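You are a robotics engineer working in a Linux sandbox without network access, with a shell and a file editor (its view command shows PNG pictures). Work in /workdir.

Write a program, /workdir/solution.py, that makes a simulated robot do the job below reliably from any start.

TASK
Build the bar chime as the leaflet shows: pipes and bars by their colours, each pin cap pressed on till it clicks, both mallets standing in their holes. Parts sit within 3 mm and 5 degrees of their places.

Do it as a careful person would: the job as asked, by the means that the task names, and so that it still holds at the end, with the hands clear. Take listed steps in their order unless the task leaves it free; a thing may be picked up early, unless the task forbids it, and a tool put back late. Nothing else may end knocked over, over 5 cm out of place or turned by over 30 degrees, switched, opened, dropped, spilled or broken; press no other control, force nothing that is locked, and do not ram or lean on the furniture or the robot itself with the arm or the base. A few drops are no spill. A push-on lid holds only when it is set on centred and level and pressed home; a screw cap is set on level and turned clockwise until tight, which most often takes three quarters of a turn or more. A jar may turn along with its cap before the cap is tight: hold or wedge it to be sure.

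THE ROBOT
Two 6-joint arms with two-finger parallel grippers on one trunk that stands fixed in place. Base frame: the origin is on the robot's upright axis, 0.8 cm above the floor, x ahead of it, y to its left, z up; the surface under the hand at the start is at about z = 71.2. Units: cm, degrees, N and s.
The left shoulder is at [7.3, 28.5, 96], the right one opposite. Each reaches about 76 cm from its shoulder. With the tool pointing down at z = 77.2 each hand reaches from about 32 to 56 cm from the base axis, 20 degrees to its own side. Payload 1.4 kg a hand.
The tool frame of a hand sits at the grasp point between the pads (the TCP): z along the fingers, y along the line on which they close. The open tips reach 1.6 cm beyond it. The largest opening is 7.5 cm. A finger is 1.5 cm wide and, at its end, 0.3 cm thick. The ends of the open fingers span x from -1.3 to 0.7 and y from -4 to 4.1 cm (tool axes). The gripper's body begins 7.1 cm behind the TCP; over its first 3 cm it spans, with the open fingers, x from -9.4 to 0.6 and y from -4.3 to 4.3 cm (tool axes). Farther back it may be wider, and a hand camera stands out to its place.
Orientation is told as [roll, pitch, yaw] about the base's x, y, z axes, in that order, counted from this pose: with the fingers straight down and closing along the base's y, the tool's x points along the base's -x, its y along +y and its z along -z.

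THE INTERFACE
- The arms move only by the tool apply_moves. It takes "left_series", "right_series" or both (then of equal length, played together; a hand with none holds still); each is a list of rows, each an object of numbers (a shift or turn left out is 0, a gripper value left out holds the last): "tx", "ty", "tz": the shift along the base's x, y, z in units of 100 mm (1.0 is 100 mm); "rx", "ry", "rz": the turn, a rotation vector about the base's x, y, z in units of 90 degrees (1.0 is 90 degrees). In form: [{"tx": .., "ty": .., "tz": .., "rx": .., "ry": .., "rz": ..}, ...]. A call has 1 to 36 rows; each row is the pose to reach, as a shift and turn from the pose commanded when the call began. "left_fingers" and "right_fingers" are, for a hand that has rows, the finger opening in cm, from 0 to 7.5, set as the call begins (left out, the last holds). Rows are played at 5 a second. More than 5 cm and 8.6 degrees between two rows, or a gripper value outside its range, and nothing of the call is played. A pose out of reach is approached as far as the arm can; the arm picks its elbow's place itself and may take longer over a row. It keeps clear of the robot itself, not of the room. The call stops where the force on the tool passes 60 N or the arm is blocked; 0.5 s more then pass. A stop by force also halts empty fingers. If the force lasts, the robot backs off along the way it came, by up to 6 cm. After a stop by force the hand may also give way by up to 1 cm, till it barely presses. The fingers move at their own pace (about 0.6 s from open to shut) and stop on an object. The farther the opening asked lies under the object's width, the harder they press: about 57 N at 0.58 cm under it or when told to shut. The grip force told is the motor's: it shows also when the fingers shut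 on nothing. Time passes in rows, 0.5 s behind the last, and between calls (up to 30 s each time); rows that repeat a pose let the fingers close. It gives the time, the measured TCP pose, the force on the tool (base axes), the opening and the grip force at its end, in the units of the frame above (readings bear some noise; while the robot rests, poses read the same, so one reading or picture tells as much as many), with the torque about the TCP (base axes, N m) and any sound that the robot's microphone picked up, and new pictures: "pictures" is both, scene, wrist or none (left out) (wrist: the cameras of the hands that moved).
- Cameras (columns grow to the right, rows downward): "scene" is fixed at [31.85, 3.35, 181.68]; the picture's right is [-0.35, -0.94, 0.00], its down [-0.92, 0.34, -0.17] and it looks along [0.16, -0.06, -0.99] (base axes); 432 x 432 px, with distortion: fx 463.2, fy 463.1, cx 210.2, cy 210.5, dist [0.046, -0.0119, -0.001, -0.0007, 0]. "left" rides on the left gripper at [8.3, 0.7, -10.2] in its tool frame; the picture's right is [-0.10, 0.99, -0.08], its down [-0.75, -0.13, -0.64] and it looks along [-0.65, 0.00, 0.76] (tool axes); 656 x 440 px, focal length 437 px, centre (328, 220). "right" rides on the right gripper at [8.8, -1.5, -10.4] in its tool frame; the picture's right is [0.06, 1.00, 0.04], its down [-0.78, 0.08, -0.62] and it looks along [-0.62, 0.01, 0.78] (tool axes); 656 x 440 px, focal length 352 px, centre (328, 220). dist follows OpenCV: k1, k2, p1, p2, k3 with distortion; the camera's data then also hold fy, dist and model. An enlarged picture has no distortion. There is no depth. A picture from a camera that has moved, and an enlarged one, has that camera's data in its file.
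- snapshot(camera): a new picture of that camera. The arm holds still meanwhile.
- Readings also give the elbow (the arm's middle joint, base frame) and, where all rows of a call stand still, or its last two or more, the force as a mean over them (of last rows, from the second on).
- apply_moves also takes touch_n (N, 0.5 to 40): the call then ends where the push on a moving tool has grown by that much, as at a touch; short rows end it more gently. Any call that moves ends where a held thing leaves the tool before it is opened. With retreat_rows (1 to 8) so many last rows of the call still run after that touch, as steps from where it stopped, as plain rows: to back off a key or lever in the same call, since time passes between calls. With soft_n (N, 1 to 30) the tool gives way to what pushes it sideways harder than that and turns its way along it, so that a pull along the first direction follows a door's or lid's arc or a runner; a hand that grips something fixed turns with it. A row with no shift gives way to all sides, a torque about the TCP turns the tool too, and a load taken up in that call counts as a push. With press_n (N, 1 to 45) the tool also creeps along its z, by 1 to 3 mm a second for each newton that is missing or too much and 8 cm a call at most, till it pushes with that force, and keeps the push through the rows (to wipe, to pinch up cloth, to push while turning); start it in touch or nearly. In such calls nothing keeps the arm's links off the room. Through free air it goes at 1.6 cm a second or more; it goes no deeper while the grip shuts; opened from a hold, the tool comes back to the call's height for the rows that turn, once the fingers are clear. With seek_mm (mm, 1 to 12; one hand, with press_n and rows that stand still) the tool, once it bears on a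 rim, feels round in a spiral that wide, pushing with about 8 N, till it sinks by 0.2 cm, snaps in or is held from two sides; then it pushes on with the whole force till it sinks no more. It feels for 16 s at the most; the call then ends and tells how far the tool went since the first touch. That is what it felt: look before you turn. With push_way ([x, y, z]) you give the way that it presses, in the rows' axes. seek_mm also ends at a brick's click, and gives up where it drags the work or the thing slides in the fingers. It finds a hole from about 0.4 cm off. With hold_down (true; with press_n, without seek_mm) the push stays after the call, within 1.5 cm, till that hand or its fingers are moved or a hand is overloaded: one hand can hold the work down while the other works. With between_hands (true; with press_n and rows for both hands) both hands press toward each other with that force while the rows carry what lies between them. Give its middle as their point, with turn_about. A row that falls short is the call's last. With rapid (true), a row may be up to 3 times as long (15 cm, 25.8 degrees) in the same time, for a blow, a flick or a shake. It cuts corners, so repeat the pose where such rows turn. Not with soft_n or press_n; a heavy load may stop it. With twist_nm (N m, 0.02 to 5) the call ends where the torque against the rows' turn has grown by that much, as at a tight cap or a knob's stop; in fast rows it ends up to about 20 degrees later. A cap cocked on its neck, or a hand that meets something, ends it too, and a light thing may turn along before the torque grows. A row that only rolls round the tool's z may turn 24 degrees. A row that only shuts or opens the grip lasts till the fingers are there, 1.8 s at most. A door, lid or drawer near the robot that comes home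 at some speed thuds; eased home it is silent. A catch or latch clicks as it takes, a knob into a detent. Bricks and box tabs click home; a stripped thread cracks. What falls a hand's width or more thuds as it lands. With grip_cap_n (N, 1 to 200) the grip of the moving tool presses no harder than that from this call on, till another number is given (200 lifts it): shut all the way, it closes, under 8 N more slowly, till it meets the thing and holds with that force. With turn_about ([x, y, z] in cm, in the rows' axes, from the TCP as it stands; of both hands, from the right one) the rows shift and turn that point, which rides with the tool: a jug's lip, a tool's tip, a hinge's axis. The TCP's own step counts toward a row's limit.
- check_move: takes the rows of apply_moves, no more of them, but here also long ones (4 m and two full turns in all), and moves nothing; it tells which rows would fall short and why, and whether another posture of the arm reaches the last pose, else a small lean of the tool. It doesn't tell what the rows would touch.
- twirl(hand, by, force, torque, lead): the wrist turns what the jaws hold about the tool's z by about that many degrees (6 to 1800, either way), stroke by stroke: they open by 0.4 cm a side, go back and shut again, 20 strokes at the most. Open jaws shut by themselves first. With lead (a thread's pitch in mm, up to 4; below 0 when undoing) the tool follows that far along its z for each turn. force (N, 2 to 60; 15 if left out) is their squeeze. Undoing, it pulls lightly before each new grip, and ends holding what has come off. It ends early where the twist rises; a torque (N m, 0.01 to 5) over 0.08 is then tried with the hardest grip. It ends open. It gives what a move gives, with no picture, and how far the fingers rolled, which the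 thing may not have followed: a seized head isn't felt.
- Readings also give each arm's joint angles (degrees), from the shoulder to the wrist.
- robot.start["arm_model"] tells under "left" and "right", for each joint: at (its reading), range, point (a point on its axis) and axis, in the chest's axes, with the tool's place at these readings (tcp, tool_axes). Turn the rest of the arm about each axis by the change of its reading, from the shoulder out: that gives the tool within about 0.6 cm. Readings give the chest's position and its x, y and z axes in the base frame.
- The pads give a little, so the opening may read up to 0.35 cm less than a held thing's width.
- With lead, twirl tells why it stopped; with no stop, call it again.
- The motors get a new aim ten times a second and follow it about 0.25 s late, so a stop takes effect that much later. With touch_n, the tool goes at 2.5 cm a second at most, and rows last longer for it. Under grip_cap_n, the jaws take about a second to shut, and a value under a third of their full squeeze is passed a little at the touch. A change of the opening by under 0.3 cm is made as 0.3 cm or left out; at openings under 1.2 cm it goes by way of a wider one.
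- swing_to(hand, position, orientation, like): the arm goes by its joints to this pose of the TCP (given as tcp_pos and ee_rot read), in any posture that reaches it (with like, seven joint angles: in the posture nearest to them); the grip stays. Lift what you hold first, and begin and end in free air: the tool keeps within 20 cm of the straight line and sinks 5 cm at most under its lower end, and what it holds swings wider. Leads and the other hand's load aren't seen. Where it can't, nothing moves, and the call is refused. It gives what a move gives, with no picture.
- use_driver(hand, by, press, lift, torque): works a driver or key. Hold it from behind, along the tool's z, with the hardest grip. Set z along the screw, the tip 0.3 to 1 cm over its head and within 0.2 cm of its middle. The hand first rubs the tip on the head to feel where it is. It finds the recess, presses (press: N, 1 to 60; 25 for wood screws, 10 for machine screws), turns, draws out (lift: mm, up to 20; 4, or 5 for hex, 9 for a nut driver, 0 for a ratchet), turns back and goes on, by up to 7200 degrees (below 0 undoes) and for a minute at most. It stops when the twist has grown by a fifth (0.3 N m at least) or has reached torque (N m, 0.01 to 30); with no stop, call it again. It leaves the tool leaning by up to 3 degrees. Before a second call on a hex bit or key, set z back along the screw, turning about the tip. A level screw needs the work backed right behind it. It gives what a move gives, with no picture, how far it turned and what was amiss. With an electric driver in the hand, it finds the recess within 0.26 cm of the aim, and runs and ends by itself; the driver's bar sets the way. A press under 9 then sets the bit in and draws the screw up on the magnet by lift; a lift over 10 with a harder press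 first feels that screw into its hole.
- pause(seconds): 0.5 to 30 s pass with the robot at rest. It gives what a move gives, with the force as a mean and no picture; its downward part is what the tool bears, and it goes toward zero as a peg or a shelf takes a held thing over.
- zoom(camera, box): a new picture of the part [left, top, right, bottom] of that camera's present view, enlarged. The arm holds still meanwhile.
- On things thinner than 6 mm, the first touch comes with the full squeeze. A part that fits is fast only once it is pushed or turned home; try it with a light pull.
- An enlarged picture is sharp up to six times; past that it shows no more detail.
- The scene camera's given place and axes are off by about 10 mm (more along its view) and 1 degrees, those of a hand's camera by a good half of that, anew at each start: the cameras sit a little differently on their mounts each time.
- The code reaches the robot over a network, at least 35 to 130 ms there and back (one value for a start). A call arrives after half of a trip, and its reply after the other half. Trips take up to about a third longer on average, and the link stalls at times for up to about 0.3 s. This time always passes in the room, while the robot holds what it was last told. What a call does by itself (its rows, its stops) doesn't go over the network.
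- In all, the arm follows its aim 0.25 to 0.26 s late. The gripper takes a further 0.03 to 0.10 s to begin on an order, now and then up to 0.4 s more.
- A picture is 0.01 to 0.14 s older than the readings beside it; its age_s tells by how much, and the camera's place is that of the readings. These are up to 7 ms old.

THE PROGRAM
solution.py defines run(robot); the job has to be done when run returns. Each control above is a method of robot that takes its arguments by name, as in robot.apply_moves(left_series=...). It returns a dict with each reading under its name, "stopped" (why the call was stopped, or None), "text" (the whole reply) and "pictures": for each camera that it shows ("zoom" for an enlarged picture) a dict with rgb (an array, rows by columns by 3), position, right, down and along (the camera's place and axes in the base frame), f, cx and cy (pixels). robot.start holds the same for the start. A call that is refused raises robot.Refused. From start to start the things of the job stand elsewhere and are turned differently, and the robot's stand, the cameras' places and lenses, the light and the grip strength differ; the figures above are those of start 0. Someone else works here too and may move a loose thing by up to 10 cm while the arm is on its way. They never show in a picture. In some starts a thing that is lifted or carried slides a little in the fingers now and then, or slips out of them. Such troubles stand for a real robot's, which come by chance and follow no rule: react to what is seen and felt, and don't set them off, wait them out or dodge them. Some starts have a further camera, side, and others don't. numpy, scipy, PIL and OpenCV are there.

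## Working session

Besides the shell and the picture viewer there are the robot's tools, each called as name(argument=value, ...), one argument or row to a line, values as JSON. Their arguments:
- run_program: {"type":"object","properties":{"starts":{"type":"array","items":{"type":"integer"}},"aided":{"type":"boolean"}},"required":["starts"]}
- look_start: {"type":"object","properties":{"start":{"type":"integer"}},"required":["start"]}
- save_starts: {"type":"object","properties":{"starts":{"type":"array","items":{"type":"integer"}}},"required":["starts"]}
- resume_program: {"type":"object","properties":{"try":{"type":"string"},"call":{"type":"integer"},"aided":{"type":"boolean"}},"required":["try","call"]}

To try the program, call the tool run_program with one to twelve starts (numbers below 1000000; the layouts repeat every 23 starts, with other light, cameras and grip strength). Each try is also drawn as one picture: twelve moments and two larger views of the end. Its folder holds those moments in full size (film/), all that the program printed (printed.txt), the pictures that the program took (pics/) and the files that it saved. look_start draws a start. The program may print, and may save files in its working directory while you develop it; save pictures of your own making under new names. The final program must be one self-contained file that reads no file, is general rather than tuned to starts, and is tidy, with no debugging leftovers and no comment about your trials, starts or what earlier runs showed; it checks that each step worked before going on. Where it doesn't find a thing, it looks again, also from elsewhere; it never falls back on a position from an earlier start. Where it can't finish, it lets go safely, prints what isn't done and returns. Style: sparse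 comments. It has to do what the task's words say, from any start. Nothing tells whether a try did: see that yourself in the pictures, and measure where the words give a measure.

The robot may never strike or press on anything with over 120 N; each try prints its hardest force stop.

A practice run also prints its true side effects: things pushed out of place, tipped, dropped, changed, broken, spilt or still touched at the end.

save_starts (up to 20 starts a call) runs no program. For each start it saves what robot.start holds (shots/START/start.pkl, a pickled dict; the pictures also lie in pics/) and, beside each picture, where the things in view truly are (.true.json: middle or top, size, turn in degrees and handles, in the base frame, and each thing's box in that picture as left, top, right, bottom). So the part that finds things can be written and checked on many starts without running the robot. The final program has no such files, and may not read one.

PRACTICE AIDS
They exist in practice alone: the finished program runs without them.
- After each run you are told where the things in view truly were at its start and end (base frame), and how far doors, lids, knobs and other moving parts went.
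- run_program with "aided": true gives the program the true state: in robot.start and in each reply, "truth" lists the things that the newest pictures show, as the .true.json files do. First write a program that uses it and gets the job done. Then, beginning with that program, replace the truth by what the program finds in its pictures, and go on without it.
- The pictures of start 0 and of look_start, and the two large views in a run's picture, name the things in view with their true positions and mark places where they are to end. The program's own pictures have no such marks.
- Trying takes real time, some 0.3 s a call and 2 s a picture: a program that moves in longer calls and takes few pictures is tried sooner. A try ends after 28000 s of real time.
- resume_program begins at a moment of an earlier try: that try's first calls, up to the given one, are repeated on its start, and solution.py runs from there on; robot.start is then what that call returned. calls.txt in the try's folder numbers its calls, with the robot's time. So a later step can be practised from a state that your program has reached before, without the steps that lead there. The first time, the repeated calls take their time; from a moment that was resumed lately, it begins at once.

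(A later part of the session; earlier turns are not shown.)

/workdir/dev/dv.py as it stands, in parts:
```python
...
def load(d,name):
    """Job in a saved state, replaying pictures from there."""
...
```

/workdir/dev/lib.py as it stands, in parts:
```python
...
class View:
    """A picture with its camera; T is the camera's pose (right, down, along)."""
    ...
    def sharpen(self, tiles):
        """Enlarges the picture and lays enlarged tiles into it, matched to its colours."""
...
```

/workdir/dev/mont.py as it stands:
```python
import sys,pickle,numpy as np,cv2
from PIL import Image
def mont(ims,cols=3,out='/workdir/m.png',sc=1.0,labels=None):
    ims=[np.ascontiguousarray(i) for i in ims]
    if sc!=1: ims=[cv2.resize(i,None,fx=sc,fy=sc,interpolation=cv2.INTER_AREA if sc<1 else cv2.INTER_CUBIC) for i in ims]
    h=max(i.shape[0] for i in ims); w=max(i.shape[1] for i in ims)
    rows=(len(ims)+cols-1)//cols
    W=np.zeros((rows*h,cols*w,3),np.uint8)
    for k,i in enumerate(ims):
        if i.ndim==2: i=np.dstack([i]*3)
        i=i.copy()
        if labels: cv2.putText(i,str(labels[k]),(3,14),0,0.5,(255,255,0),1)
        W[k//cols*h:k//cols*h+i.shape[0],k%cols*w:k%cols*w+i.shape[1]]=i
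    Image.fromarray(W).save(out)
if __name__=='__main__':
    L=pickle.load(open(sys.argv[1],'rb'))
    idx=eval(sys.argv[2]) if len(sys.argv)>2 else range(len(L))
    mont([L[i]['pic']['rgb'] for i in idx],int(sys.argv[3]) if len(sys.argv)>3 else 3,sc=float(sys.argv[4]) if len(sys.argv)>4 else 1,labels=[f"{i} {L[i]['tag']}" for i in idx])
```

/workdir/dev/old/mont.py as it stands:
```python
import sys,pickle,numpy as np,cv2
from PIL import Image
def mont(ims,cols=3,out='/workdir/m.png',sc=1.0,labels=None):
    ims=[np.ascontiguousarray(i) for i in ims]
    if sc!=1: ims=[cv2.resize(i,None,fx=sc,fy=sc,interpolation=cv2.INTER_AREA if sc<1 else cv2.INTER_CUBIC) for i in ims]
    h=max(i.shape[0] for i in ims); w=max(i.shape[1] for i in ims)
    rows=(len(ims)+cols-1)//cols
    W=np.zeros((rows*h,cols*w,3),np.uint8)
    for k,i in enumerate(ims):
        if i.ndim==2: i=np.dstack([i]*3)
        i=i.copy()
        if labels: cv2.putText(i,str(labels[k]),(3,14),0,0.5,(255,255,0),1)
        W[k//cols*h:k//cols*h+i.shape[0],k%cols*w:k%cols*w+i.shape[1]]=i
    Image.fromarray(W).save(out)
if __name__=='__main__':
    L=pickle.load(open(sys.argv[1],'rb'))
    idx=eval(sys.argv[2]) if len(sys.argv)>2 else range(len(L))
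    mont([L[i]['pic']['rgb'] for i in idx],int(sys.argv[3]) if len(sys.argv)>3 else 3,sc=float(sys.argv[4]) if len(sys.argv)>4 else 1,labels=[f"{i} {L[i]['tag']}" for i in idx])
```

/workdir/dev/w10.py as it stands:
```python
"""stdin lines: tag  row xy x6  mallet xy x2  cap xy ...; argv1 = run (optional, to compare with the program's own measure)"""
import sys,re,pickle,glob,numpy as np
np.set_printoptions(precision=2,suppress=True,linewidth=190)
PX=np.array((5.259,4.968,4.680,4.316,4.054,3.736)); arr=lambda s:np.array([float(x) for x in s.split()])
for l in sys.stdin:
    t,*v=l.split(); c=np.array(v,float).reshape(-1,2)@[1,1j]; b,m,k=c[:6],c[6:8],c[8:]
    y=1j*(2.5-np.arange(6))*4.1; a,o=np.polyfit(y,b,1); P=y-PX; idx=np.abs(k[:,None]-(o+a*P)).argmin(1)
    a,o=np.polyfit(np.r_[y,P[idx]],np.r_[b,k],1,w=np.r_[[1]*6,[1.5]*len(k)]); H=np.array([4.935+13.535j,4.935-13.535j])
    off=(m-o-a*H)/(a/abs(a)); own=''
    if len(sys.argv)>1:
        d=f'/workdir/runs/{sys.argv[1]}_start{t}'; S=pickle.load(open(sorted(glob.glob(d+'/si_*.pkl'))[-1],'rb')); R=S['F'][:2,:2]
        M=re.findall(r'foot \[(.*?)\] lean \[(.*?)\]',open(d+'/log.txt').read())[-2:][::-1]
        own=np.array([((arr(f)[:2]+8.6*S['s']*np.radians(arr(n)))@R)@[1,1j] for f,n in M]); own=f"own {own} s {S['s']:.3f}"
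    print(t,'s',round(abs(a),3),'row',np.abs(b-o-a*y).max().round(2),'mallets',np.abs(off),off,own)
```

View /workdir/runs/041_start16/film.png

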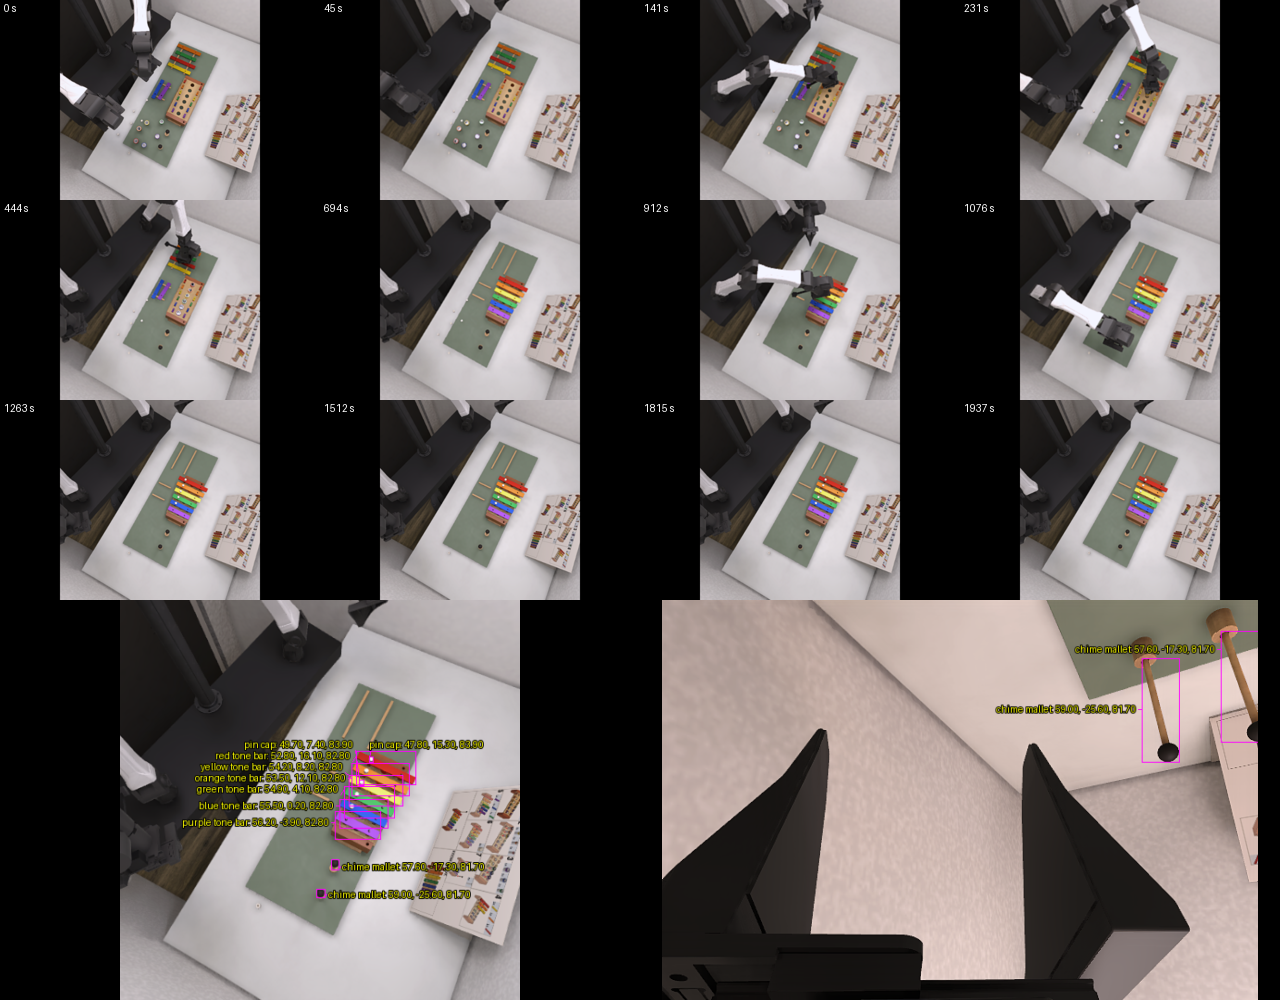

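```bash
cd /workdir; cp -r src dev/src_041; cd dev; python w10.py <<'E'
12 50.8 25.85 51.35 21.65 51.9 17.6 52.4 13.45 52.95 9.4 53.4 5.3 55.4 29.6 59.0 2.6 45.6 25.1 46.4 21.0 49.8 4.8
13 51.8 23.35 52.3 19.3 52.9 15.35 53.5 11.3 54.0 7.35 54.55 3.3 56.2 27.3 59.7 0.7 46.7 22.7 47.5 18.7
14 48.4 22.15 49.35 17.95 50.35 13.85 51.2 9.5 52.15 5.4 53.05 1.15 52.6 26.5 58.9 -1.2 43.1 20.9 44.3 16.8
15 49.65 30.1 50.65 26.2 51.55 22.3 52.5 18.5 53.5 14.7 54.5 10.7 53.6 34.3 59.8 8.7 44.8 28.8 46.0 25.0 48.5 17.4 47.2 21.2
17 49.15 22.6 50.2 18.65 51.15 14.75 52.15 10.9 53.15 7.05 54.05 3.15 53.1 26.9 59.4 1.2 44.3 21.3 46.8 13.7
E
ls ../runs/041_start16 ../runs/041_start16/film; ls ../runs/041_start16/pics | wc -l; tail -n 45 ../runs/041_start16/calls.txt | cut -c1-130 | head -20; cat ../src/4_bench.py
```

```text
12 s 1.007 row 0.09 mallets [0.11 0.16] [0.06-0.1j  0.15-0.07j] 
13 s 0.987 row 0.09 mallets [0.07 0.12] [-0.01+0.07j -0.11-0.03j] 
14 s 1.045 row 0.12 mallets [0.16 0.16] [-0.15-0.05j  0.01-0.16j] 
15 s 0.969 row 0.1 mallets [0.05 0.13] [ 0.04+0.03j -0.1 -0.09j] 
17 s 0.974 row 0.11 mallets [0.09 0.13] [-0.01+0.09j -0.13-0.j  ] 
../runs/041_start16:
calls.txt
film
film.png
pics
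printed.txt
solution.py

../runs/041_start16/film:
00_0s.png
01_45s.png
02_141s.png
03_231s.png
04_444s.png
05_694s.png
06_912s.png
07_1076s.png
08_1263s.png
09_1512s.png
10_1815s.png
11_1937s.png
1064
1156 1876.5 s zoom
1157 1876.6 s zoom
1158 1876.7 s zoom
1159 1876.8 s zoom
1160 1876.9 s zoom
1161 1877.0 s zoom
1162 1877.1 s zoom
1163 1877.2 s zoom
1164 1877.3 s zoom
1165 1877.4 s zoom
1166 1877.5 s zoom
1167 1877.7 s zoom
1168 1883.4 s apply_moves
1169 1884.6 s apply_moves
1170 1884.7 s snapshot
1171 1887.5 s apply_moves
1172 1888.7 s apply_moves
1173 1888.8 s snapshot
1174 1893.1 s apply_moves
1175 1894.3 s apply_moves


# ---------------------------------------------------------------- what lies where

def hinged(spread, lever):
    """A pose covariance given about a pivot, moved to the point that lies at lever from it."""
    A = np.eye(6)
    A[:3, 3:] = np.radians(np.cross(np.eye(3), lever)).T
    return A @ spread @ A.T


class Bench:
    """The frame, its surroundings and the parts, as far as they have been seen."""

    def __init__(self, T, s):
        self.T, self.s = T, s
        self.frame, self.board, self.room = (Body(f(s), T) for f in (frame_solids, board_solids, room_solids))
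        self.plate, self.trunk = Body([Box(0, 0, 31, 89.2, 77, 83, BLACK)], pose()), Body(trunk_solids(), pose())
        self.deck_z, self.mat_z = T[2, 3], T[2, 3] - FRAME_SIZE[2] * s
        self.pipes, self.bars = [Pipe(i, s) for i in range(6)], [Bar(i, s) for i in range(6)]
        self.caps, self.mallets = [Cap(s) for _ in range(6)], [Mallet(s) for _ in range(2)]
        self.parts = self.pipes + self.bars + self.caps + self.mallets
        cap, mallet = self.caps[0], self.mallets[0]
        self.pins = [bar.seat @ pose((bar.pins[0, 0], 0, bar.length + CAP_GAP * s + cap.length)) for bar in self.bars]
        self.holes = [pose((MALLET_HOLE[0] * s, side * MALLET_HOLE[1] * s, mallet.length - mallet.entry))
                      for side in (1, -1)]
        self.stands = [pose((x * s, y * s, mallet.length - FRAME_SIZE[2] * s)) for x, y in STANDS]
        self.misses = []
        self.unseen = [Body([Box(-14, 0, 46, 90, -9, 1, FELT, False), Box(-1, -28, 5, 15, -9, 10.5, FELT, False)], T)]

    def next_part(self):
        """The part whose turn it is by the leaflet, with its seat set; None when all are in place."""
        for part in self.pipes + self.bars:
            if not part.done:
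                return part
        for kind, seats in ((self.caps, self.pins), (self.mallets, self.holes)):
            left = [part for part in kind if not part.done]
            if left:
                seat = next(s for s in seats if not any(p.done and p.seat is s for p in kind))
                part = min((p for p in left if p.T is not None), default=left[0], key=lambda p: (
                    self.times_missed(p, p.T), p.seat is not seat, np.hypot(*offset(p.T, self.T @ seat)[:2])))
                part.seat = seat
                return part
        return None

    def forget(self):
        """Drops what is known of the loose parts."""
        self.unseen = []
        for part in self.parts:
            if not part.done and not self.on_pin(part):
                part.T, part.seat = None, None if part.colour is None else part.seat

    def shift(self, step):
        """Follows a shift of the board with all that is fitted to it."""
        motion = nudged(self.T, step) @ inv(self.T)
        for body in [self, self.frame, self.board] + [part for part in self.parts if part.done]:
            body.T = motion @ body.T

    def seats(self, part):
        """The poses in which such a part can sit in the frame."""
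        return self.T @ {Cap: self.pins, Mallet: self.holes}.get(type(part), [part.seat])

    def mouth(self, part):
        """Where the part's foot enters its hole or meets its pins."""
        return carry(self.T @ part.seat, part.foot) + UP * part.entry

    def at_seat(self, part, point):
        return np.linalg.norm(self.seats(part)[:, :3, 3] - point, axis=1).min() < 0.6

    def on_pin(self, part):
        """Whether the part is a cap that stands on the pin that it is meant for."""
        known = isinstance(part, Cap) and part.T is not None and part.seat is not None
        return known and max(self.off_seat(part)[:2]) < 0.6

    def off_seat(self, part):
        """How far the part's middle is beside and above its place (cm), and how far it leans (degrees)."""
        shift = (part.T - self.T @ part.seat) @ [0, 0, (part.low[2] + part.high[2]) / 2, 1]
        return np.hypot(*shift[:2]), shift[2], np.linalg.norm(swing(part.T[:3, 2], UP))

    def area(self):
        """Points all over the part of the table where things may lie."""
        return carry(self.T, [(x, y, -8) for x in range(-34, 15, 2) for y in range(-48, 49, 2)])

    def bodies(self, but=None):
        return [self.frame, self.board, self.room, self.plate] + [
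            p for p in self.parts if p.T is not None and p is not but]

    def gaps(self, centres, radii, but=None, most=2.0):
        """For sets of spheres, the least gap to each body."""
        bodies = self.bodies(but) + [self.trunk] + self.unseen
        return np.stack([body.gaps(centres, radii, most).min(-1) for body in bodies], -1)

    def lift_off(self, part):
        """The shifts by which a part leaves its place: straight up, but first out from under the robot's base plate."""
        centres = carry(part.T, part.spheres[:, :3])
        if standing_mallet(part) or part.T[2, 3] > self.deck_z:
            return [UP * max(part.entry + 1.5, RISE)]
        if isinstance(part, Bar):
            shifts = np.outer(np.arange(0, 14, 0.5), part.T[:3, 0] * [1, 1, 0] * np.sign(part.T[0, 0]))
            beside = centres * [1, 1, 0] + self.plate.solids[0].middle + shifts[:, None]
            out = shifts[np.argmax(self.plate.gaps(beside, part.spheres[:, 3], 2.2).min(1))]
            if out.any():
                return [UP * 0.5, out + UP * 0.7, out + UP * RISE]
        return [UP * RISE]

    def off_mat(self, points):
        """How far points lie outside the mat's outline; below 0 inside."""
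        mat = self.board.solids[0]
        return (np.abs(carry(inv(self.T), points) - mat.middle) - mat.half)[..., :2].max(-1)

    def resting(self, view, part, pixel, rests):
        """The poses in which a part whose origin shows at this pixel may lie."""
        fitted = [self.frame] + [bar for bar in self.bars if bar.done]
        under = view.T[2, 3] + view.rays(pixel)[2] * cast(view, pixel[None], fitted)[0][0]
        poses = [T for T in self.seats(part) if np.linalg.norm(view.on_level(pixel, T[2, 3]) - T[:3, 3]) < 0.6]
        for R, height in rests:
            if under > self.deck_z - 0.1:
                levels = [under, self.deck_z + 2.5] if isinstance(part, Bar) else [under]
            elif self.off_mat(view.on_level(pixel, self.mat_z + height)) > 0.3:
                levels = [self.mat_z - MAT * self.s]
            else:
                levels = [self.mat_z + RAIL * self.s * isinstance(part, Bar)]
            poses += [pose(view.on_level(pixel, level + height), R) @ pose((x, 0, 0))
                      for level in levels for x in part.half_hidden]
        return poses

    def doubt(self, view, part):
        """How far a resting part may be from its guessed pose; only a close view tells its height and lean."""
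        if np.linalg.norm(view.T[:3, 3] - part.T[:3, 3]) < 24:
            return loose(0.5, 4) if isinstance(part, (Bar, Mallet)) else loose((0.5, 0.5, 0.15), (0.5, 0.5, 10))
        if standing_mallet(part):
            return hinged(loose(0.15, 3), part.T[:3, 2] * part.length)
        return loose((0.5, 0.5, 0.02), (0.1, 0.1, 10))

    def best_fit(self, view, part, guesses, reach, hands):
        """Fits the likeliest of some guessed poses, each within reach (cm); gives how well it fits and the pose."""
        known, others, ranked, fits = part.T, self.bodies(part) + hands, [], [(0, None)]
        for part.T in guesses:
            scale = view.scale(part.T[:3, 3])
            edges = Edges(view, part, hands, spacing=3, limit=100)
            shift, score = edges.best_shift(reach * scale, 1 + int(max(reach, 0.6) * scale / 16))
            ranked.append((score + 0.1 * abs(part.T[2, 2]), view.shifted(part.T, shift)))
        for _, part.T in sorted(ranked, key=lambda r: -r[0])[:8]:
            edge_sets = refine([Unknown([part], self.doubt(view, part))],
                               lambda: [Edges(view, part, others, spacing=3, limit=400)], (8, 5, 3, 2))
            share, count = support(edge_sets)
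            if isinstance(part, Bar):  # only the ends and holes tell the bars apart
                share = (share + edge_sets[0].support(2.5, abs(edge_sets[0].tangents[:, 0]) < 0.7)) / 2
            if isinstance(part, Pipe):  # the edges of a shiny tube are faint
                share = (share + paint_match(view, part, others)) / 2
            if count > (20 if standing_mallet(part) else 60) and (known is not None or self.plausible(part, part.T)):
                fits.append((share, part.T))
                if share > 0.95:
                    break
        part.T = known
        return max(fits, key=lambda f: f[0])

    def fit_cap(self, view, cap, hands):
        """As best_fit, for a close view of a cap, which may be as grey as the table."""
        known, others, ranked, fits = cap.T, self.bodies(cap) + hands, [], [(0, None)]
        field = grain(view.rgb, 0.006)
        view.rgb, view.gain = cv2.GaussianBlur(view.rgb, (0, 0), 0.8), 3.0

        def merit(length):
            return length / 5 + 0.1 * (cap.T[:3, 2] @ known[:3, 2] > 0.9)

        for cap.T in cap.variants():
            shift, length = Edges(view, cap, hands, spacing=3, limit=150).best_run(field, 55)
            ranked.append((merit(length), view.shifted(cap.T, shift)))
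        for _, cap.T in sorted(ranked, key=lambda r: -r[0])[:8]:
            refine([Unknown([cap], self.doubt(view, cap))], lambda: [Edges(view, cap, others, spacing=3)], (4, 3, 3, 2))
            if self.plausible(cap, cap.T):
                fits.append((merit(Edges(view, cap, hands, spacing=2).best_run(field, 0)[1]), cap.T))
        cap.T = known
        return max(fits, key=lambda f: f[0])

    def plausible(self, part, T):
        """Whether the part at T stays out of all else."""
        spheres = part.spheres[-5:] if isinstance(part, Mallet) else part.spheres
        centres, radii = carry(T, spheres[:, :3]), spheres[:, 3]
        ignored = [self.room, self.frame] if self.at_seat(part, T[:3, 3]) else [self.room]
        return all(body.gaps(centres, radii, 0).min() > (-0.9 if body is self.board else -0.6)
                   for body in self.bodies(part) if body not in ignored)

    def hue_errors(self, view, part, T, hands):
        """How far (radians) the picture's hue is from each of the six paints, where the part's own should show."""
        pixels, painted = paint_cover(view, part, T, self.bodies(part) + hands)
        tint = view.tint_at(pixels[painted]) if painted.any() else 0
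        paints, least = (PAINT, 0.4) if isinstance(part, Pipe) else (BAR_PAINT, 0.7)
        return hue_gap(tint, paints) + np.pi * (abs(tint) < least * VIVID[part.colour])

    def search(self, view, hands):
        """Looks for the parts whose places aren't known: in sockets and seats, lying as usual, then in any way."""
        xs, ys = np.meshgrid(np.arange(-36, 21, CELL), np.arange(-56, 56, CELL), indexing="ij")
        pixels = view.project(carry(self.T, np.stack([xs, ys, np.full_like(xs, self.mat_z + 1 - self.deck_z)], -1)))
        flat, some = view.sample(pixels), pixels[::12, ::12].reshape(-1, 2)
        table = some[view.inside(some) & (cast(view, some, self.bodies() + hands)[1] == id(self.room.solids[0]))]
        if len(table) > 30:
            view.tint = chroma(np.median(view.sample(table), axis=0))
        tints = (chroma(flat) - view.tint) * view.inside(pixels)

        def painted_spots(kind):
            spots = np.vstack([pixels[patches(tints, part)] for part in kind])
            again = np.triu(cdist(spots, spots) < 5, 1).any(0)
            return [spot for spot in spots[~again] if self.known_paint(view, spot, 0.4) < 0.1]

        for socket in self.stands + self.holes:
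            for mallet in missing(self.mallets)[:1]:
                share, T = self.best_fit(view, mallet, mallet.leans(self.T @ socket), 0.2, hands)
                mallet.T = T if share > 0.6 and dark(view, view.project(T[:3, 3])) else None
        for part in missing([part for part in self.pipes + self.bars if not part.done][:1]):
            share, T = self.best_fit(view, part, self.seats(part), 0.2, hands)
            part.T = T if share > 0.6 and self.hue_errors(view, part, T, hands)[part.colour] < 0.35 else None
        self.assign(view, self.bars, painted_spots(self.bars), hands, as_usual=True)
        collars = [spot for spot in pixels[rings(flat, 1.25, 0.78)] if self.known_paint(view, spot, 1.35) < 0.4]
        self.assign(view, self.pipes, collars, hands, as_usual=True)
        for kind in (self.bars, self.pipes):
            self.assign(view, kind, painted_spots(kind), hands)
        heads = [spot for spot in pixels[rings(flat, 1.08, 0.7)] if dark(view, spot)]
        self.assign(view, self.mallets, heads, hands)
        spots = [spot for spot in pixels[rings(flat, 0.68, 0.45)] if self.may_be_cap(view, spot, hands)]
        poses = [self.resting(view, self.caps[0], spot, self.caps[0].rests[:1])[0] for spot in spots]
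        for T in sorted(poses, key=lambda T: self.times_missed(self.caps[0], T)):
            for cap in missing(self.caps)[:1]:
                cap.T = T if self.plausible(cap, T) and self.times_missed(cap, T) < 2 else None

    def surroundings(self, view, pixel, radius, hands):
        """The pixel and a ring round it (cm), and what the known things put there."""
        turns = np.arange(8) * np.pi / 4
        ring = np.c_[np.cos(turns), np.sin(turns)] * radius * view.scale(view.on_level(pixel, self.mat_z))
        pixels = np.vstack([pixel, pixel + ring])
        return pixels, *cast(view, pixels, self.bodies() + hands)

    def known_paint(self, view, pixel, radius):
        """The share of a ring round this pixel in which known things account for its colour."""
        pixels, _, _, drawn = self.surroundings(view, pixel, radius, [])
        return np.mean((hue_gap(view.tint_at(pixels), drawn) < 0.55) & (abs(chroma(drawn)) > 0.45))

    def may_be_cap(self, view, pixel, hands):
        """Whether a round spot is white and stands free on a known surface."""
        pixels, depths, owners, _ = self.surroundings(view, pixel, 0.9, hands)
        grounds = [id(body.solids[0]) for body in [self.room, self.board, self.frame] + self.bars]
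        on_pin = self.at_seat(self.caps[0], view.on_level(pixel, self.deck_z + self.pins[0][2, 3]))
        stands = on_pin or owners[0] in grounds
        rgb = view.sample(pixels)
        return (stands and view.inside(pixels).all() and np.sum(abs(depths - depths[0]) > 3.5) < 3
                and abs(view.tint_at(0.6 * pixel + 0.4 * pixels)) < 0.16 and not dark(view, pixel)
                and rgb[0].mean() > (1.2 if owners[0] == grounds[1] else 0.85) * np.median(rgb[1:].mean(1)))

    def times_missed(self, part, T):
        return sum(name == part.name and np.linalg.norm(point - T[:3, 3]) < 1.2 for name, point in self.misses)

    def assign(self, view, kind, spots, hands, as_usual=False):
        """Gives the missing parts of one kind the poses at these pixels that fit best, all taken together."""
        parts, places, fits = missing(kind), [], {}
        merits = np.zeros((len(parts), len(parts) * len(spots)))
        for (row, part), spot in itertools.product(enumerate(parts), spots):
            if isinstance(part, Bar) and hue_gap(view.tint_at(spot), part.paint) > 0.6:
                continue
            guesses = self.resting(view, part, spot, part.rests[:part.usual if as_usual else None])
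            share, T = self.best_fit(view, part, guesses, part.reach, hands)
            least = 0.45 if as_usual or isinstance(part, Bar) else 0.58
            if share < least or self.times_missed(part, T) > (0 if as_usual else 1):
                continue
            error = 0 if part.colour is None else self.hue_errors(view, part, T, hands)[part.colour]
            merit = (share - 2 * error ** 2) / (1 + self.times_missed(part, T))
            places.append(T[:2, 3])
            column = (cdist(places, places[-1:]) < 1.5).argmax()
            if error < 0.5 and merit > merits[row, column]:
                merits[row, column], fits[row, column] = merit, T
        for cell in sorted(zip(*linear_sum_assignment(merits, maximize=True)), key=lambda cell: -merits[cell]):
            if cell in fits and self.plausible(parts[cell[0]], fits[cell]):
                parts[cell[0]].T = fits[cell]


def dark(view, pixel):
    return view.sample(pixel[None]).max() < 0.55 * np.median(view.rgb[::20, ::20])


def standing_mallet(part):
    return isinstance(part, Mallet) and part.T[2, 2] > 0.9


def missing(parts):
    return [part for part in parts if part.T is None]


def paint_cover(view, part, T, others):
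    """Pixels round a part at T where no known thing has much the same paint, and which should show its own."""
    solid = next(s for s in part.solids if tuple(s.colour) == part.paint)
    alike = [id(s) for body in others for s in body.solids
             if tuple(s.colour) in PAINT + BAR_PAINT and hue_gap(chroma(s.colour), part.paint) < 0.7]
    box = view.project(carry(T, solid.corners + 0.5 * unit(solid.corners)))
    pixels = np.stack(np.meshgrid(*np.linspace(box.min(0), box.max(0), 32).T), -1).reshape(-1, 2)
    pixels = pixels[view.inside(pixels) & ~np.isin(cast(view, pixels, others)[1], alike)]
    return pixels, cast(view, pixels, [Body(part.solids, T)] + others)[1] == id(solid)


def paint_match(view, part, others):
    """The correlation between where the part's paint should show and where it does."""
    pixels, painted = paint_cover(view, part, part.T, others)
    if painted.all() or not painted.any():
        return 0.0
    amount = (chroma(view.sample(pixels)) / chroma(part.paint)).real
    return unit(amount - amount.mean()) @ unit(painted - painted.mean())


def patches(tints, part):
    """The cells of a flattened picture at the middles of the largest patches of the part's paint."""
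    mask = (hue_gap(tints, part.paint) < 0.45) & (abs(tints) > VIVID[part.colour])
    _, _, stats, middles = cv2.connectedComponentsWithStats(
        cv2.morphologyEx(mask.astype(np.uint8), cv2.MORPH_CLOSE, np.ones((5, 5))))
    area, extent = stats[1:, 4] * CELL ** 2, stats[1:, 2:4].max(1) * CELL
    area = area * (area > 8 if isinstance(part, Bar) else extent < 6)
    chosen = [k for k in np.argsort(-area)[:7] if area[k] > 0.4]
    return tuple(middles[1:][chosen, ::-1].astype(int).T)


def rings(flat, radius, least):
    """The cells of a flattened picture round which the edges run in a circle, the roundest first."""
    field = grain(flat, 0.02)
    steps = np.arange(-14, 15) * CELL
    around = steps + 1j * steps[:, None]
    ring = abs(abs(around) - radius) < 0.2
    kernel = ring * np.exp(2j * np.angle(around)) / ring.sum()
    roundness = cv2.filter2D(field.real, -1, kernel.real) + cv2.filter2D(field.imag, -1, kernel.imag)
    peaks = (roundness == cv2.dilate(roundness, np.ones((13, 13)))) & (roundness > least)
    return tuple(np.argwhere(peaks)[np.argsort(-roundness[peaks])].T)
```

```bash
cd /workdir/runs/041_start16/pics; ls | sort -n | tail -n 64 | tr '\n' ' '; cat $(ls *right.json | sort -n | tail -1); cat ../../../src/2_kit.py | sed -n 1,58p
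```

```text
1181_right.json 1181_right.png 1184_left.json 1184_left.png 1187_left.json 1187_left.png 1191_left.json 1191_left.png 1194_left.json 1194_left.png 1197_left.json 1197_left.png 1200_right.json 1200_right.png 1203_left.json 1203_left.png 1206_left.json 1206_left.png 1209_scene.json 1209_scene.png 1210_zoom.json 1210_zoom.png 1211_zoom.json 1211_zoom.png 1212_zoom.json 1212_zoom.png 1213_zoom.json 1213_zoom.png 1214_zoom.json 1214_zoom.png 1215_zoom.json 1215_zoom.png 1216_zoom.json 1216_zoom.png 1217_zoom.json 1217_zoom.png 1218_zoom.json 1218_zoom.png 1219_zoom.json 1219_zoom.png 1220_zoom.json 1220_zoom.png 1221_zoom.json 1221_zoom.png 1224_right.json 1224_right.png 1227_right.json 1227_right.png 1230_left.json 1230_left.png 1233_left.json 1233_left.png 1237_left.json 1237_left.png 1240_left.json 1240_left.png 1243_left.json 1243_left.png 1246_right.json 1246_right.png 1249_left.json 1249_left.png 1252_left.json 1252_left.png {"position": [42.19, -25.81, 98.26], "right": [-0.4041, 0.9144, -0.0238], "down": [0.444, 0.2188, 0.8689], "along": [0.7998, 0.3407, -0.4943], "f": 429.1, "cx": 328.0, "cy": 220.0, "age_s": 0.018}

# ---------------------------------------------------------------- the kit (cm, at scale 1)

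COLOURS = ("red", "orange", "yellow", "green", "blue", "purple")
PAINT = ((200, 54, 40), (235, 112, 45), (230, 200, 55), (60, 150, 70), (55, 80, 180), (122, 60, 180))
BAR_PAINT = ((195, 42, 32), (205, 108, 22), (234, 223, 62), (49, 137, 66), (53, 101, 230), (174, 86, 225))
VIVID = (0.45, 0.52, 0.38, 0.3, 0.22, 0.2)
WOOD, BROWN, STEEL, FELT = (225, 180, 135), (165, 85, 65), (150, 150, 155), (105, 130, 110)
WHITE, SHADE, BLACK = (235, 230, 230), (45, 40, 35), (30, 30, 30)

FRAME_SIZE = (12.96, 29.32, 7.79)
WALL, PITCH, PAD_TOP, NEAR_PIN, FAR_PIN = 2.283, 4.1, 1.476, 1.83, 1.24
PIN_X = (5.259, 4.968, 4.680, 4.316, 4.054, 3.736)
MALLET_HOLE, CAP_GAP = (4.935, 13.535), 0.15
MAT, RAIL, STAND = 1.33, 0.89, 2.87
STANDS = ((-0.96, -23.84), (-0.96, -32.41))
PIPE_HEIGHTS = (7.33, 6.47, 5.71, 4.76, 4.18, 3.43)
BAR_LENGTHS = (19.03, 18.01, 16.95, 15.61, 14.67, 13.52)
ROUGH_DECK_Z = 80.6  # table, mat and frame; the hands' cameras measure it
CELL = 0.125


def frame_solids(s):
    """The frame about the middle of its deck: x towards the mallet holes, y towards red."""
    width, length, height = np.array(FRAME_SIZE) * s
    solids = [Box(0, 0, width, length - 2 * WALL * s, -0.74 * s, 0, WOOD)]
    for side in (1, -1):
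        solids.append(Box(0, side * (length - WALL * s) / 2, width, WALL * s, -height, 0, BROWN))
        solids.append(Round(MALLET_HOLE[0] * s, side * MALLET_HOLE[1] * s, 0.435 * s, -0.01, 0.005, SHADE))
    for i, paint in enumerate(PAINT):
        y, top = (2.5 - i) * PITCH * s, PAD_TOP * s
        solids.append(Round(0, y, 1.2 * s, -0.01, 0.005, SHADE))
        for x, pin in ((-PIN_X[i] * s, NEAR_PIN * s), (PIN_X[i] * s, FAR_PIN * s)):
            solids += [Box(x, y, 1.1 * s, 2.44 * s, 0, 1.319 * s, BROWN),
                       Box(x, y, 1.1 * s, 2.44 * s, 1.319 * s, top, paint),
                       Round(x, y, 0.227 * s, top, top + pin - 0.12 * s, STEEL)]
    return solids


def board_solids(s):
    """The mat that holds the frame, with its cleats, rails and stands, in the frame's axes."""
    z = -FRAME_SIZE[2] * s
    strips = [(x, 28.44, 0.9, 20.96, RAIL) for x in (-8.57, -18.11)]
    for side in (1, -1):
        strips += [(-16.68, side * 4.77, 9.08, 0.9, RAIL), (side * 7.01, 0, 0.89, 23.43, 0.71),
                   (0, side * 15.23, 8.98, 0.89, 0.71)]
    return ([Box(-7.66 * s, 0, 30.52 * s, 81.95 * s, z - MAT * s, z, FELT)]
            + [Box(x * s, y * s, a * s, b * s, z, z + h * s, WOOD) for x, y, a, b, h in strips]
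            + [Round(x * s, y * s, 1.29 * s, z, z + STAND * s, WOOD) for x, y in STANDS])


def room_solids(s):
    """The table, and the space kept free for the leaflet and the side walls, in the frame's axes."""
    z = -(FRAME_SIZE[2] + MAT) * s
    return ([Box(0, 0, 200, 300, z - 20, z, BACKDROP, False), Box(35, 0, 30, 70, z, z + 45, WHITE, False)]
            + [Box(0, y, 300, 40, z, z + 100, BACKDROP, False) for y in (-81, 81)])
```

```bash
cd /workdir/dev; python - <<'E'
from dv import *
P='/workdir/runs/041_start16/pics/'
ims=[np.array(Image.open(P+f).convert('RGB')) for f in ('1224_right.png','1227_right.png')]
def V(f):
    j=json.load(open(P+f+'.json')); j['rgb']=np.array(Image.open(P+f+'.png').convert('RGB')); return View(j)
v=V('1209_scene'); v.sharpen([V(f'{n}_zoom') for n in range(1210,1222)])
g=v.size[0]/432; x,y=int(138*432/400*g),int(307*432/400*g)
ims.append(cv2.resize(np.clip(v.rgb[y-110:y+110,x-164:x+164],0,255).astype(np.uint8),None,fx=2,fy=2,interpolation=cv2.INTER_CUBIC))
ims.append(cv2.resize(np.clip(v.rgb,0,255).astype(np.uint8),(440,440),interpolation=cv2.INTER_AREA))
mont(ims,2)
E
```

```text
(no output)
```

View /workdir/m.png

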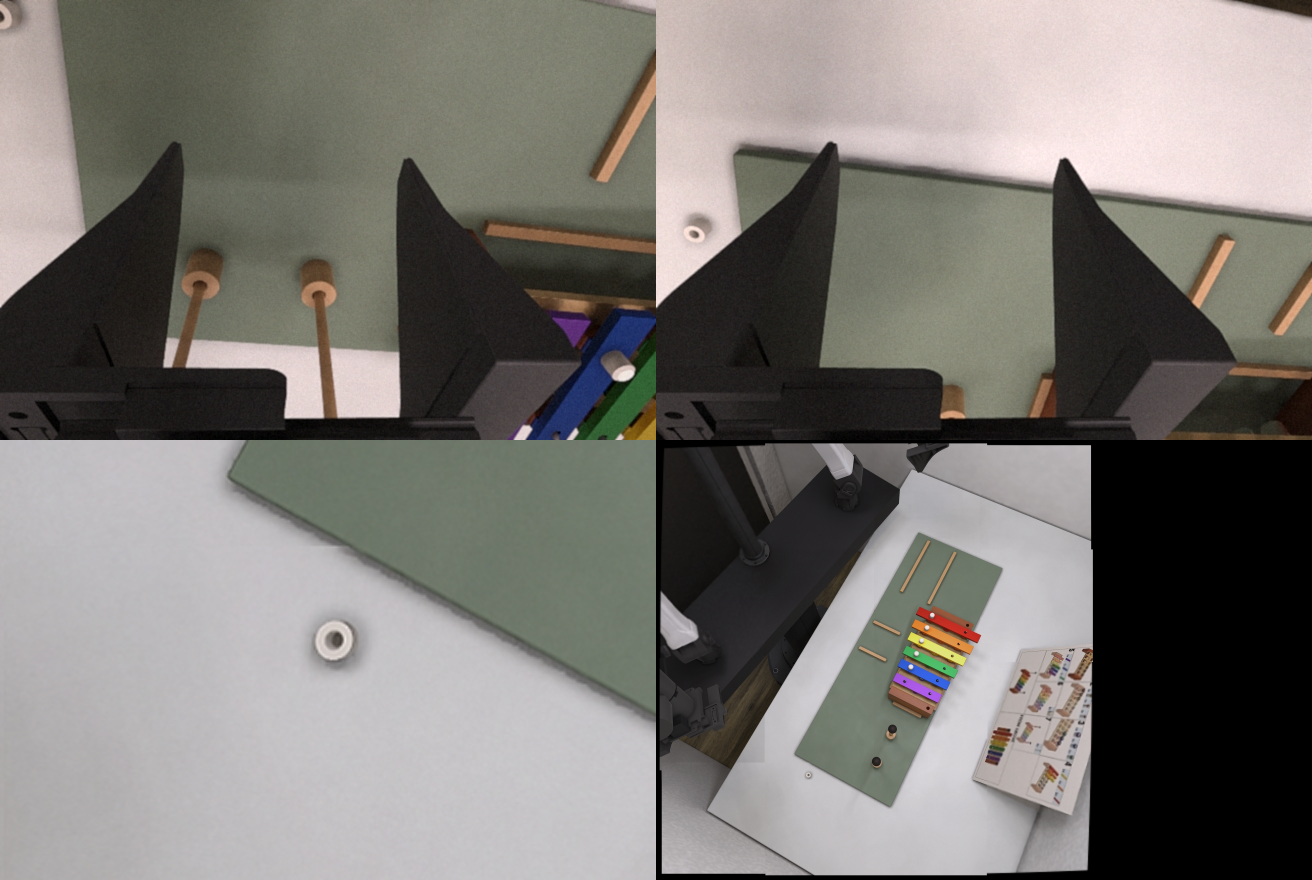

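```bash
cd /workdir; cat src/5_plan.py; cat dev/u1.py dev/full.py dev/m9.py
```

```text
# ---------------------------------------------------------------- planning

SLACK, RISE, CLEAR = 0.55, 3.2, 1.3
Move = namedtuple("Move", "arm grip pick place target")


class Planner:
    """Chooses grips, ways and viewpoints that the arms reach without touching anything."""

    def __init__(self, bench, arms):
        self.bench, self.arms, self.margin, self.failed = bench, arms, 0.0, []

    def other(self, arm):
        return self.arms[arm is self.arms[0]]

    def apart(self, arm, spheres, others):
        """The least gap between an arm's spheres and the other arm at any of the poses others."""
        other = self.other(arm)
        centres, radii = other.spheres(np.array(others), other.width)
        few = (radii > 1) | (np.arange(len(radii)) % 6 == 0)
        mine = (spheres[1] > 1) | (np.arange(len(spheres[1])) % 6 == 0)
        own = spheres[0][..., mine, :]
        gaps = cdist(own.reshape(-1, 3), centres[:, few].reshape(-1, 3)) - np.tile(radii[few], len(others))
        return (gaps.min(1).reshape(own.shape[:-1]) - spheres[1][mine]).min(-1)

    def clearance(self, arm, T, width, most=2.0):
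        spheres, other = arm.spheres(T, width), self.other(arm)
        things = self.bench.gaps(*spheres, arm.load, most + self.margin).min(-1)
        return np.minimum(things, self.apart(arm, spheres, [other.true(other.aim)]) - 2) - self.margin

    def way_out(self, arm, T, width):
        """The lowest pose straight over T that is well clear of things."""
        poses = np.array([raised(T, h) for h in np.arange(0, 14, 0.5)])
        poses = poses[:max(np.argmax(np.r_[arm.leeway(poses) < 0.5, True]), 1)]
        gaps = np.maximum(self.clearance(arm, poses, width), -0.5 - self.margin)
        gaps = gaps[:np.argmax(np.r_[gaps < min(gaps[0], 0.3) - 0.2, True])]
        return poses[np.argmax(np.minimum(gaps, CLEAR))]

    def route(self, arm, goal, width, clear=CLEAR):
        """Rows from the arm's present aim to goal."""
        start = arm.true(arm.aim)
        ends = [self.way_out(arm, T, width) for T in (start, goal)]
        first, last = arm.inverse(np.array(ends))
        bases = arm.forward([first, last, (first + last) / 2])
        lifted = arm.inverse(np.array([raised(T, h) for T in bases for h in (0, 3, 6, 10, 15, 21)]))
        drawn_in = [(heading, *posture, *wrist) for heading, *_ in lifted[::6]
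                    for posture in ((0, 90, 55), (-35, 125, 65), (-20, 80, 50)) for wrist in (first[4:], last[4:])]
        tipped = [q - (0, angle, 0, 0, 0, 0) for q in lifted[[0, 1, 6, 7, 12]] for angle in (8, 18, 32)]
        turned = [q - (angle, tip, 0, 0, 0, 0) for q in (first, last) for angle in (-12, 12) for tip in (3, 16)]
        stops = arm.forward(np.vstack([lifted, drawn_in, tipped, turned]))
        stops = stops[arm.leeway(stops) > 0.5]
        stops = np.concatenate([ends, stops[self.clearance(arm, stops, width) > clear]])
        q, places = arm.inverse(stops), stops[:, :3, 3]
        lengths = cdist(places, places) + 0.25 * cdist(q, q) + 6
        least = self.clearance(arm, stops[:2], width) - 0.15

        @functools.cache
        def free(a, b):
            T = arm.forward(np.linspace(q[a], q[b], int(lengths[a, b] / 1.2)))
            needed = np.minimum((least + 0.1 * cdist(T[:, :3, 3], places[:2])).min(1), clear)
            return (self.clearance(arm, T, width) > needed).all()

        while True:
            before, path = dijkstra(lengths, indices=1, return_predecessors=True)[1], [0]
            if before[0] < 0 and clear == CLEAR:
                return self.route(arm, goal, width, CLEAR / 2)
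            if before[0] < 0:
                raise Trouble(f"no free way for the {arm.side} arm")
            while path[-1] != 1:
                path.append(before[path[-1]])
            blocked = next((leg for leg in zip(path, path[1:]) if not free(*leg)), None)
            if blocked is None:
                break
            lengths[blocked[::-1]] = 0
        rows = arm.line(start, ends[0], 1.5) if ends[0][2, 3] > start[2, 3] else []
        for a, b in zip(path, path[1:]):
            rows += arm.sweep(stops[a], stops[b])
        return rows + (arm.line(ends[1], goal, 1.5) if ends[1][2, 3] > goal[2, 3] else [])

    def berth(self, arm, eye=None):
        """The folded pose that is farthest from the other arm, or that hides the least from a camera at eye."""
        headings = np.arange(30, -91, -10)
        poses = arm.forward([(heading, *FOLDED) for heading in headings])
        centres, radii = arm.spheres(poses, 7.5)
        merit = np.minimum.accumulate(self.bench.room.gaps(centres, radii, 2 + self.margin).min(-1))
        if eye is not None:
            ahead = (centres - eye) @ unit(self.bench.area() - eye).T
            hides = np.sum((centres - eye) ** 2, -1)[..., None] - ahead ** 2 < (radii[:, None] + 2) ** 2
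            merit -= hides.any(1).mean(1)
        return poses[np.argmax(merit - np.abs(headings + 30) / 1e4)]

    def viewpoints(self, arm, point, distances, elevations):
        """Free tool poses from which the hand's camera looks at point."""
        poses = []
        for distance, elevation, yaw in itertools.product(distances, elevations, range(-120, 121, 12)):
            R = facing(yaw, 63 - elevation)
            eye = point - distance * facing(yaw, 90 - elevation)[:, 2]
            poses.append(pose(eye - R @ arm.mount[:3, 3], R))
        poses = np.array(poses)
        poses = poses[arm.leeway(poses) > 5]
        room = self.bench.gaps(*arm.spheres(poses, 7.5), None, 4 + self.margin).min(-1)
        return poses[room > 3 + self.margin]

    def lookout(self, holder, T, point):
        """A pose from which the other hand sees point from the side while the holder goes down to T."""
        arm = self.other(holder)
        poses = self.viewpoints(arm, point, (24, 30, 37, 45, 54, 64), (14, 22, 32, 45))
        if len(poses):
            poses = poses[self.apart(arm, arm.spheres(poses, 7.5), [T, raised(holder.T, 2)]) > 4.5]
        if not len(poses):
            raise Trouble("no place to look from")
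        eyes = (poses @ arm.mount)[:, :3, 3]
        ring = point + [(x, y, 0.6) for x in (-0.5, 0.5) for y in (-0.5, 0.5)]
        lines = np.linspace(ring, eyes[:, None], 70, axis=2)[:, :, 3:]
        blockers = self.bench.bodies(holder.load) + [holder.hand()]
        seen = np.all([body.gaps(lines, 0.0, 1).min(-1) > 0.1 for body in blockers], axis=0).mean(1)
        sideways = np.abs(unit(eyes - point) @ T[:3, 1])
        stretch = np.linalg.norm(poses[:, :3, 3] - arm.base, axis=1)
        travel = np.linalg.norm(poses[:, :3, 3] - arm.T[:3, 3], axis=1)
        distance = np.linalg.norm(eyes - point, axis=1)
        return poses[np.argmax(3 * seen + 3 * np.minimum(sideways, 0.8) - (2 * stretch + 2 * distance + travel) / 100)]

    def pushes(self, point):
        """Arms and tool poses with the shut fingertips on point, those that strain the joints least first."""
        found = []
        for arm, tilt in itertools.product(self.arms, (10, 17, 24, 31, 38, 45)):
            T = pose(point, facing(np.degrees(np.arctan2(*(point - arm.base)[1::-1])), tilt)) @ pose(-TIP)
            if min(arm.leeway(T), arm.leeway(raised(T, RISE))) > 2:
                found.append((np.abs(arm.pushing(T, TIP, 1) - arm.joints(T)).sum(), arm, T))
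        if not found:
            raise Trouble("no fingertip gets there")
        return [push[1:] for push in sorted(found, key=lambda push: push[0])]

    def stroke(self, bar):
        """An arm, a tool pose at the upper edge of a bar that stands on its edge, and the freer way to push it."""
        strokes = []
        for x, side in itertools.product((0, -4, 4), (1, -1)):
            way = 2.2 * side * unit(bar.T[:3, 2] * [1, 1, 0])
            fallen = carry(bar.T, bar.spheres[:, :3] * [1, 0, 0]) + way - UP * 0.8
            room = np.sum(self.bench.gaps(fallen, 0.4, bar, 1.5))
            with suppress(Trouble):
                for arm, T in self.pushes(carry(bar.T, (x, 0, 0)) + UP * 0.5):
                    spheres = arm.spheres(np.array([pose(k * way) @ T for k in (-1, 0, 1)]), 0)
                    gap = self.bench.gaps(*spheres, bar, 0.8).min()
                    if gap > 0.1:
                        strokes.append((room + gap - abs(x) / 20, arm, T, way))
        if not strokes:
            self.bench.misses.append((bar.name, bar.T[:3, 3]))
            raise Trouble(f"no hand gets to the {bar.name}")
        return max(strokes, key=lambda stroke: stroke[0])[1:]

    def stances(self, part, T, shifts=(UP * RISE,), picking=False):
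        """For each arm and grip: the cost of holding the part at T and the best tool pose for it.

        The hand also has to get to these shifts from there. When picking, its camera should see the part, and
        it may lean sideways by a skew; the part then turns into the fingers as they shut.
        """
        turns = np.array(list(itertools.product(part.spins, (0, -7, 7, -14, 14) if picking else (0,))))
        tools = np.array([spun(T, spin) @ pose(R=turn((skew, 0, 0))) for spin, skew in turns])[:, None] @ part.grips
        costs, chosen, above = [], [], shifts[-1] * UP
        passed = np.unique([0 * UP, above / 2, above, *shifts[-2:]], axis=0)
        graze = 0.9 if self.bench.times_missed(part, T) else 0.4
        for arm in self.arms:
            leeway = np.minimum(arm.leeway(tools), arm.leeway(pose(shifts[-1]) @ tools))
            q = arm.joints(tools)
            cost = (np.maximum(9 - leeway, 0) / 6) ** 2 + ((q[..., 4] - 90) / 70) ** 2 + (q[..., 5] / 120) ** 2
            cost += abs(turns[:, 1:]) / 3
            cost[(leeway < 1) | (tools[..., 2, 2] > 0.1)] = np.inf
            for shift in passed:
                possible = np.isfinite(cost)
                spheres = arm.spheres(pose(shift) @ tools[possible], part.width + 2 * SLACK, loaded=False)
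                gaps = self.bench.gaps(*spheres, part, 1.0)
                tight = np.sum((1 - gaps) ** 2 + 25 * np.maximum(0.1 - gaps, 0), -1)
                cost[possible] += np.where(gaps.min(-1) > -graze, (2 - shift.any()) * tight, np.inf)
            if picking:
                sight_lines = np.linspace(T[:3, 3], (raised(tools, RISE) @ arm.mount)[..., :3, 3], 16, axis=-2)
                cost += 3 * (self.bench.frame.gaps(sight_lines[..., 2:, :], 0.4, 1).min(-1) < 0)
            costs.append(cost.min(0))
            chosen.append(tools[cost.argmin(0), np.arange(len(part.grips))])
        return np.array(costs), np.array(chosen)

    def stopovers(self, part, rests, count):
        """Free spots on the mat, near both arms, where the part can be put down and gripped anew."""
        bench = self.bench
        points = carry(bench.T, [(x, y, bench.mat_z - bench.deck_z)
                                 for x in np.arange(-22, 6, 1.5) for y in np.arange(-39, 40, 1.5)])
        points = points[bench.off_mat(points) < -2]
        far = cdist(points[:, :2], [arm.base[:2] for arm in self.arms]).max(1)
        spots = []
        for R, height in rests:
            centres = points[:, None] + part.spheres[:, :3] @ R.T + UP * height
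            level = centres * [1, 1, 0] + UP * (bench.mat_z + 0.5)
            things = [b for b in bench.bodies(part) if b not in (bench.board, bench.room)]
            things.append(Body(bench.board.solids[1:], bench.T))
            room = np.min([b.gaps(level, part.spheres[:, 3], 4.0).min(-1) for b in things], axis=0)
            merit = np.where((room > 1) & (bench.off_mat(centres).max(-1) < 3), room - far / 4, -np.inf)
            for _ in range(count):
                best = merit.argmax()
                if np.isfinite(merit[best]):
                    spots.append(pose(points[best] + UP * height, R))
                    merit[np.linalg.norm(points - points[best], axis=1) < 5] = -np.inf
        return spots

    def way_down(self, arm):
        """A move that puts what the arm holds down on the mat."""
        part, side = arm.load, self.arms.index(arm)
        grip = np.abs(part.grips - inv(arm.hold)).sum((1, 2)).argmin()
        for rests in (part.set_downs[:1], part.set_downs[1:]):
            tables = [(*self.stances(part, T), T) for T in self.stopovers(part, rests, 5)]
            for costs, tools, T in sorted(tables, key=lambda table: table[0][side, grip]):
                if np.isfinite(costs[side, grip]):
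                    return Move(arm, part.grips[grip], None, tools[side, grip], T)
        raise Trouble(f"no room to put the {part.name} down")

    def next_move(self, part):
        """The first move of the cheapest way to the part's seat, by stopovers if need be."""
        seat = raised(self.bench.T @ part.seat, part.drop)
        places = [part.T, seat]
        tables = [self.stances(part, part.T, self.bench.lift_off(part), picking=True),
                  self.stances(part, seat, [UP * (part.entry - part.drop + 2.6)])]
        grip_costs = np.tile(part.grip_costs + 1.5, (2, 1))
        for k, move in enumerate(self.failed):
            likeness = np.maximum(part.grips[:, :3, 2] @ move.grip[:3, 2], 0) ** 30
            grip_costs[self.arms.index(move.arm)] += 4 * k * likeness
        for rests, count, enough in (([], 0, 7), (part.set_downs[:1], 5, 16), (part.set_downs[1:], 2, 30),
                                     (part.set_downs, 12, 0)):
            spots = self.stopovers(part, rests, count)
            places += spots
            tables += [self.stances(part, T) for T in spots]
            costs = np.array([cost for cost, _ in tables])
            legs = costs[:, None] + costs[None] + grip_costs
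            total, before = dijkstra(legs.min((2, 3)), indices=1, return_predecessors=True)
            if total[0] < enough:
                break
        if not np.isfinite(total[0]):
            self.bench.misses.append((part.name, part.T[:3, 3]))
            raise Trouble(f"no grip reaches the {part.name}")
        then = before[0]
        side, grip = np.unravel_index(legs[0, then].argmin(), costs.shape[1:])
        return Move(self.arms[side], part.grips[grip], tables[0][1][side, grip], tables[then][1][side, grip],
                    None if then == 1 else places[then])
from dv import *
ims=[];lab=[]
for name,v,B in mosaics(sys.argv[1] if len(sys.argv)>1 else '*'):
    t0=time.time(); B.search(v,[]); tr=truth(int(name[4:6])%23); out=[]
    for p in B.parts:
        if p.done: continue
        if p.T is None: out.append('MISSING '+p.name); continue
        c=carry(p.T,(p.low+p.high)/2); E=Edges(v,p,B.bodies(),3); E.match(2)
        d=min([np.linalg.norm(c-t['centre']) for t in tr if set(p.name.split())<=set(t['name'].split())]+[99])
        if isinstance(p,Cap): ims.append(crop(v,[],p.T[:3,3],24,1.2))
        elif d>1.6 or E.support()<.65 or p.T[2,2]<.995: out.append(f"{p.name} {E.support()*100:.0f}"+(f'!{d:.1f}' if d>1.6 else '')+(f'^{np.degrees(np.arccos(p.T[2,2])):.0f}' if p.T[2,2]<.999 else ''))
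    print(name,f'{time.time()-t0:.0f}s',*out,sep=' | ')
mont(ims,30,out='/workdir/m%s.png'%(sys.argv[2] if len(sys.argv)>2 else ''))
def main(robot):
    _run(robot)
def main(robot):
    global LIMIT; LIMIT=90
    d,n=open('/workdir/dev/which.txt').read().split()
    J,S=restore(robot,'/workdir/runs/'+d,n)
    J.build(); J.finish(); print('The bar chime')
```

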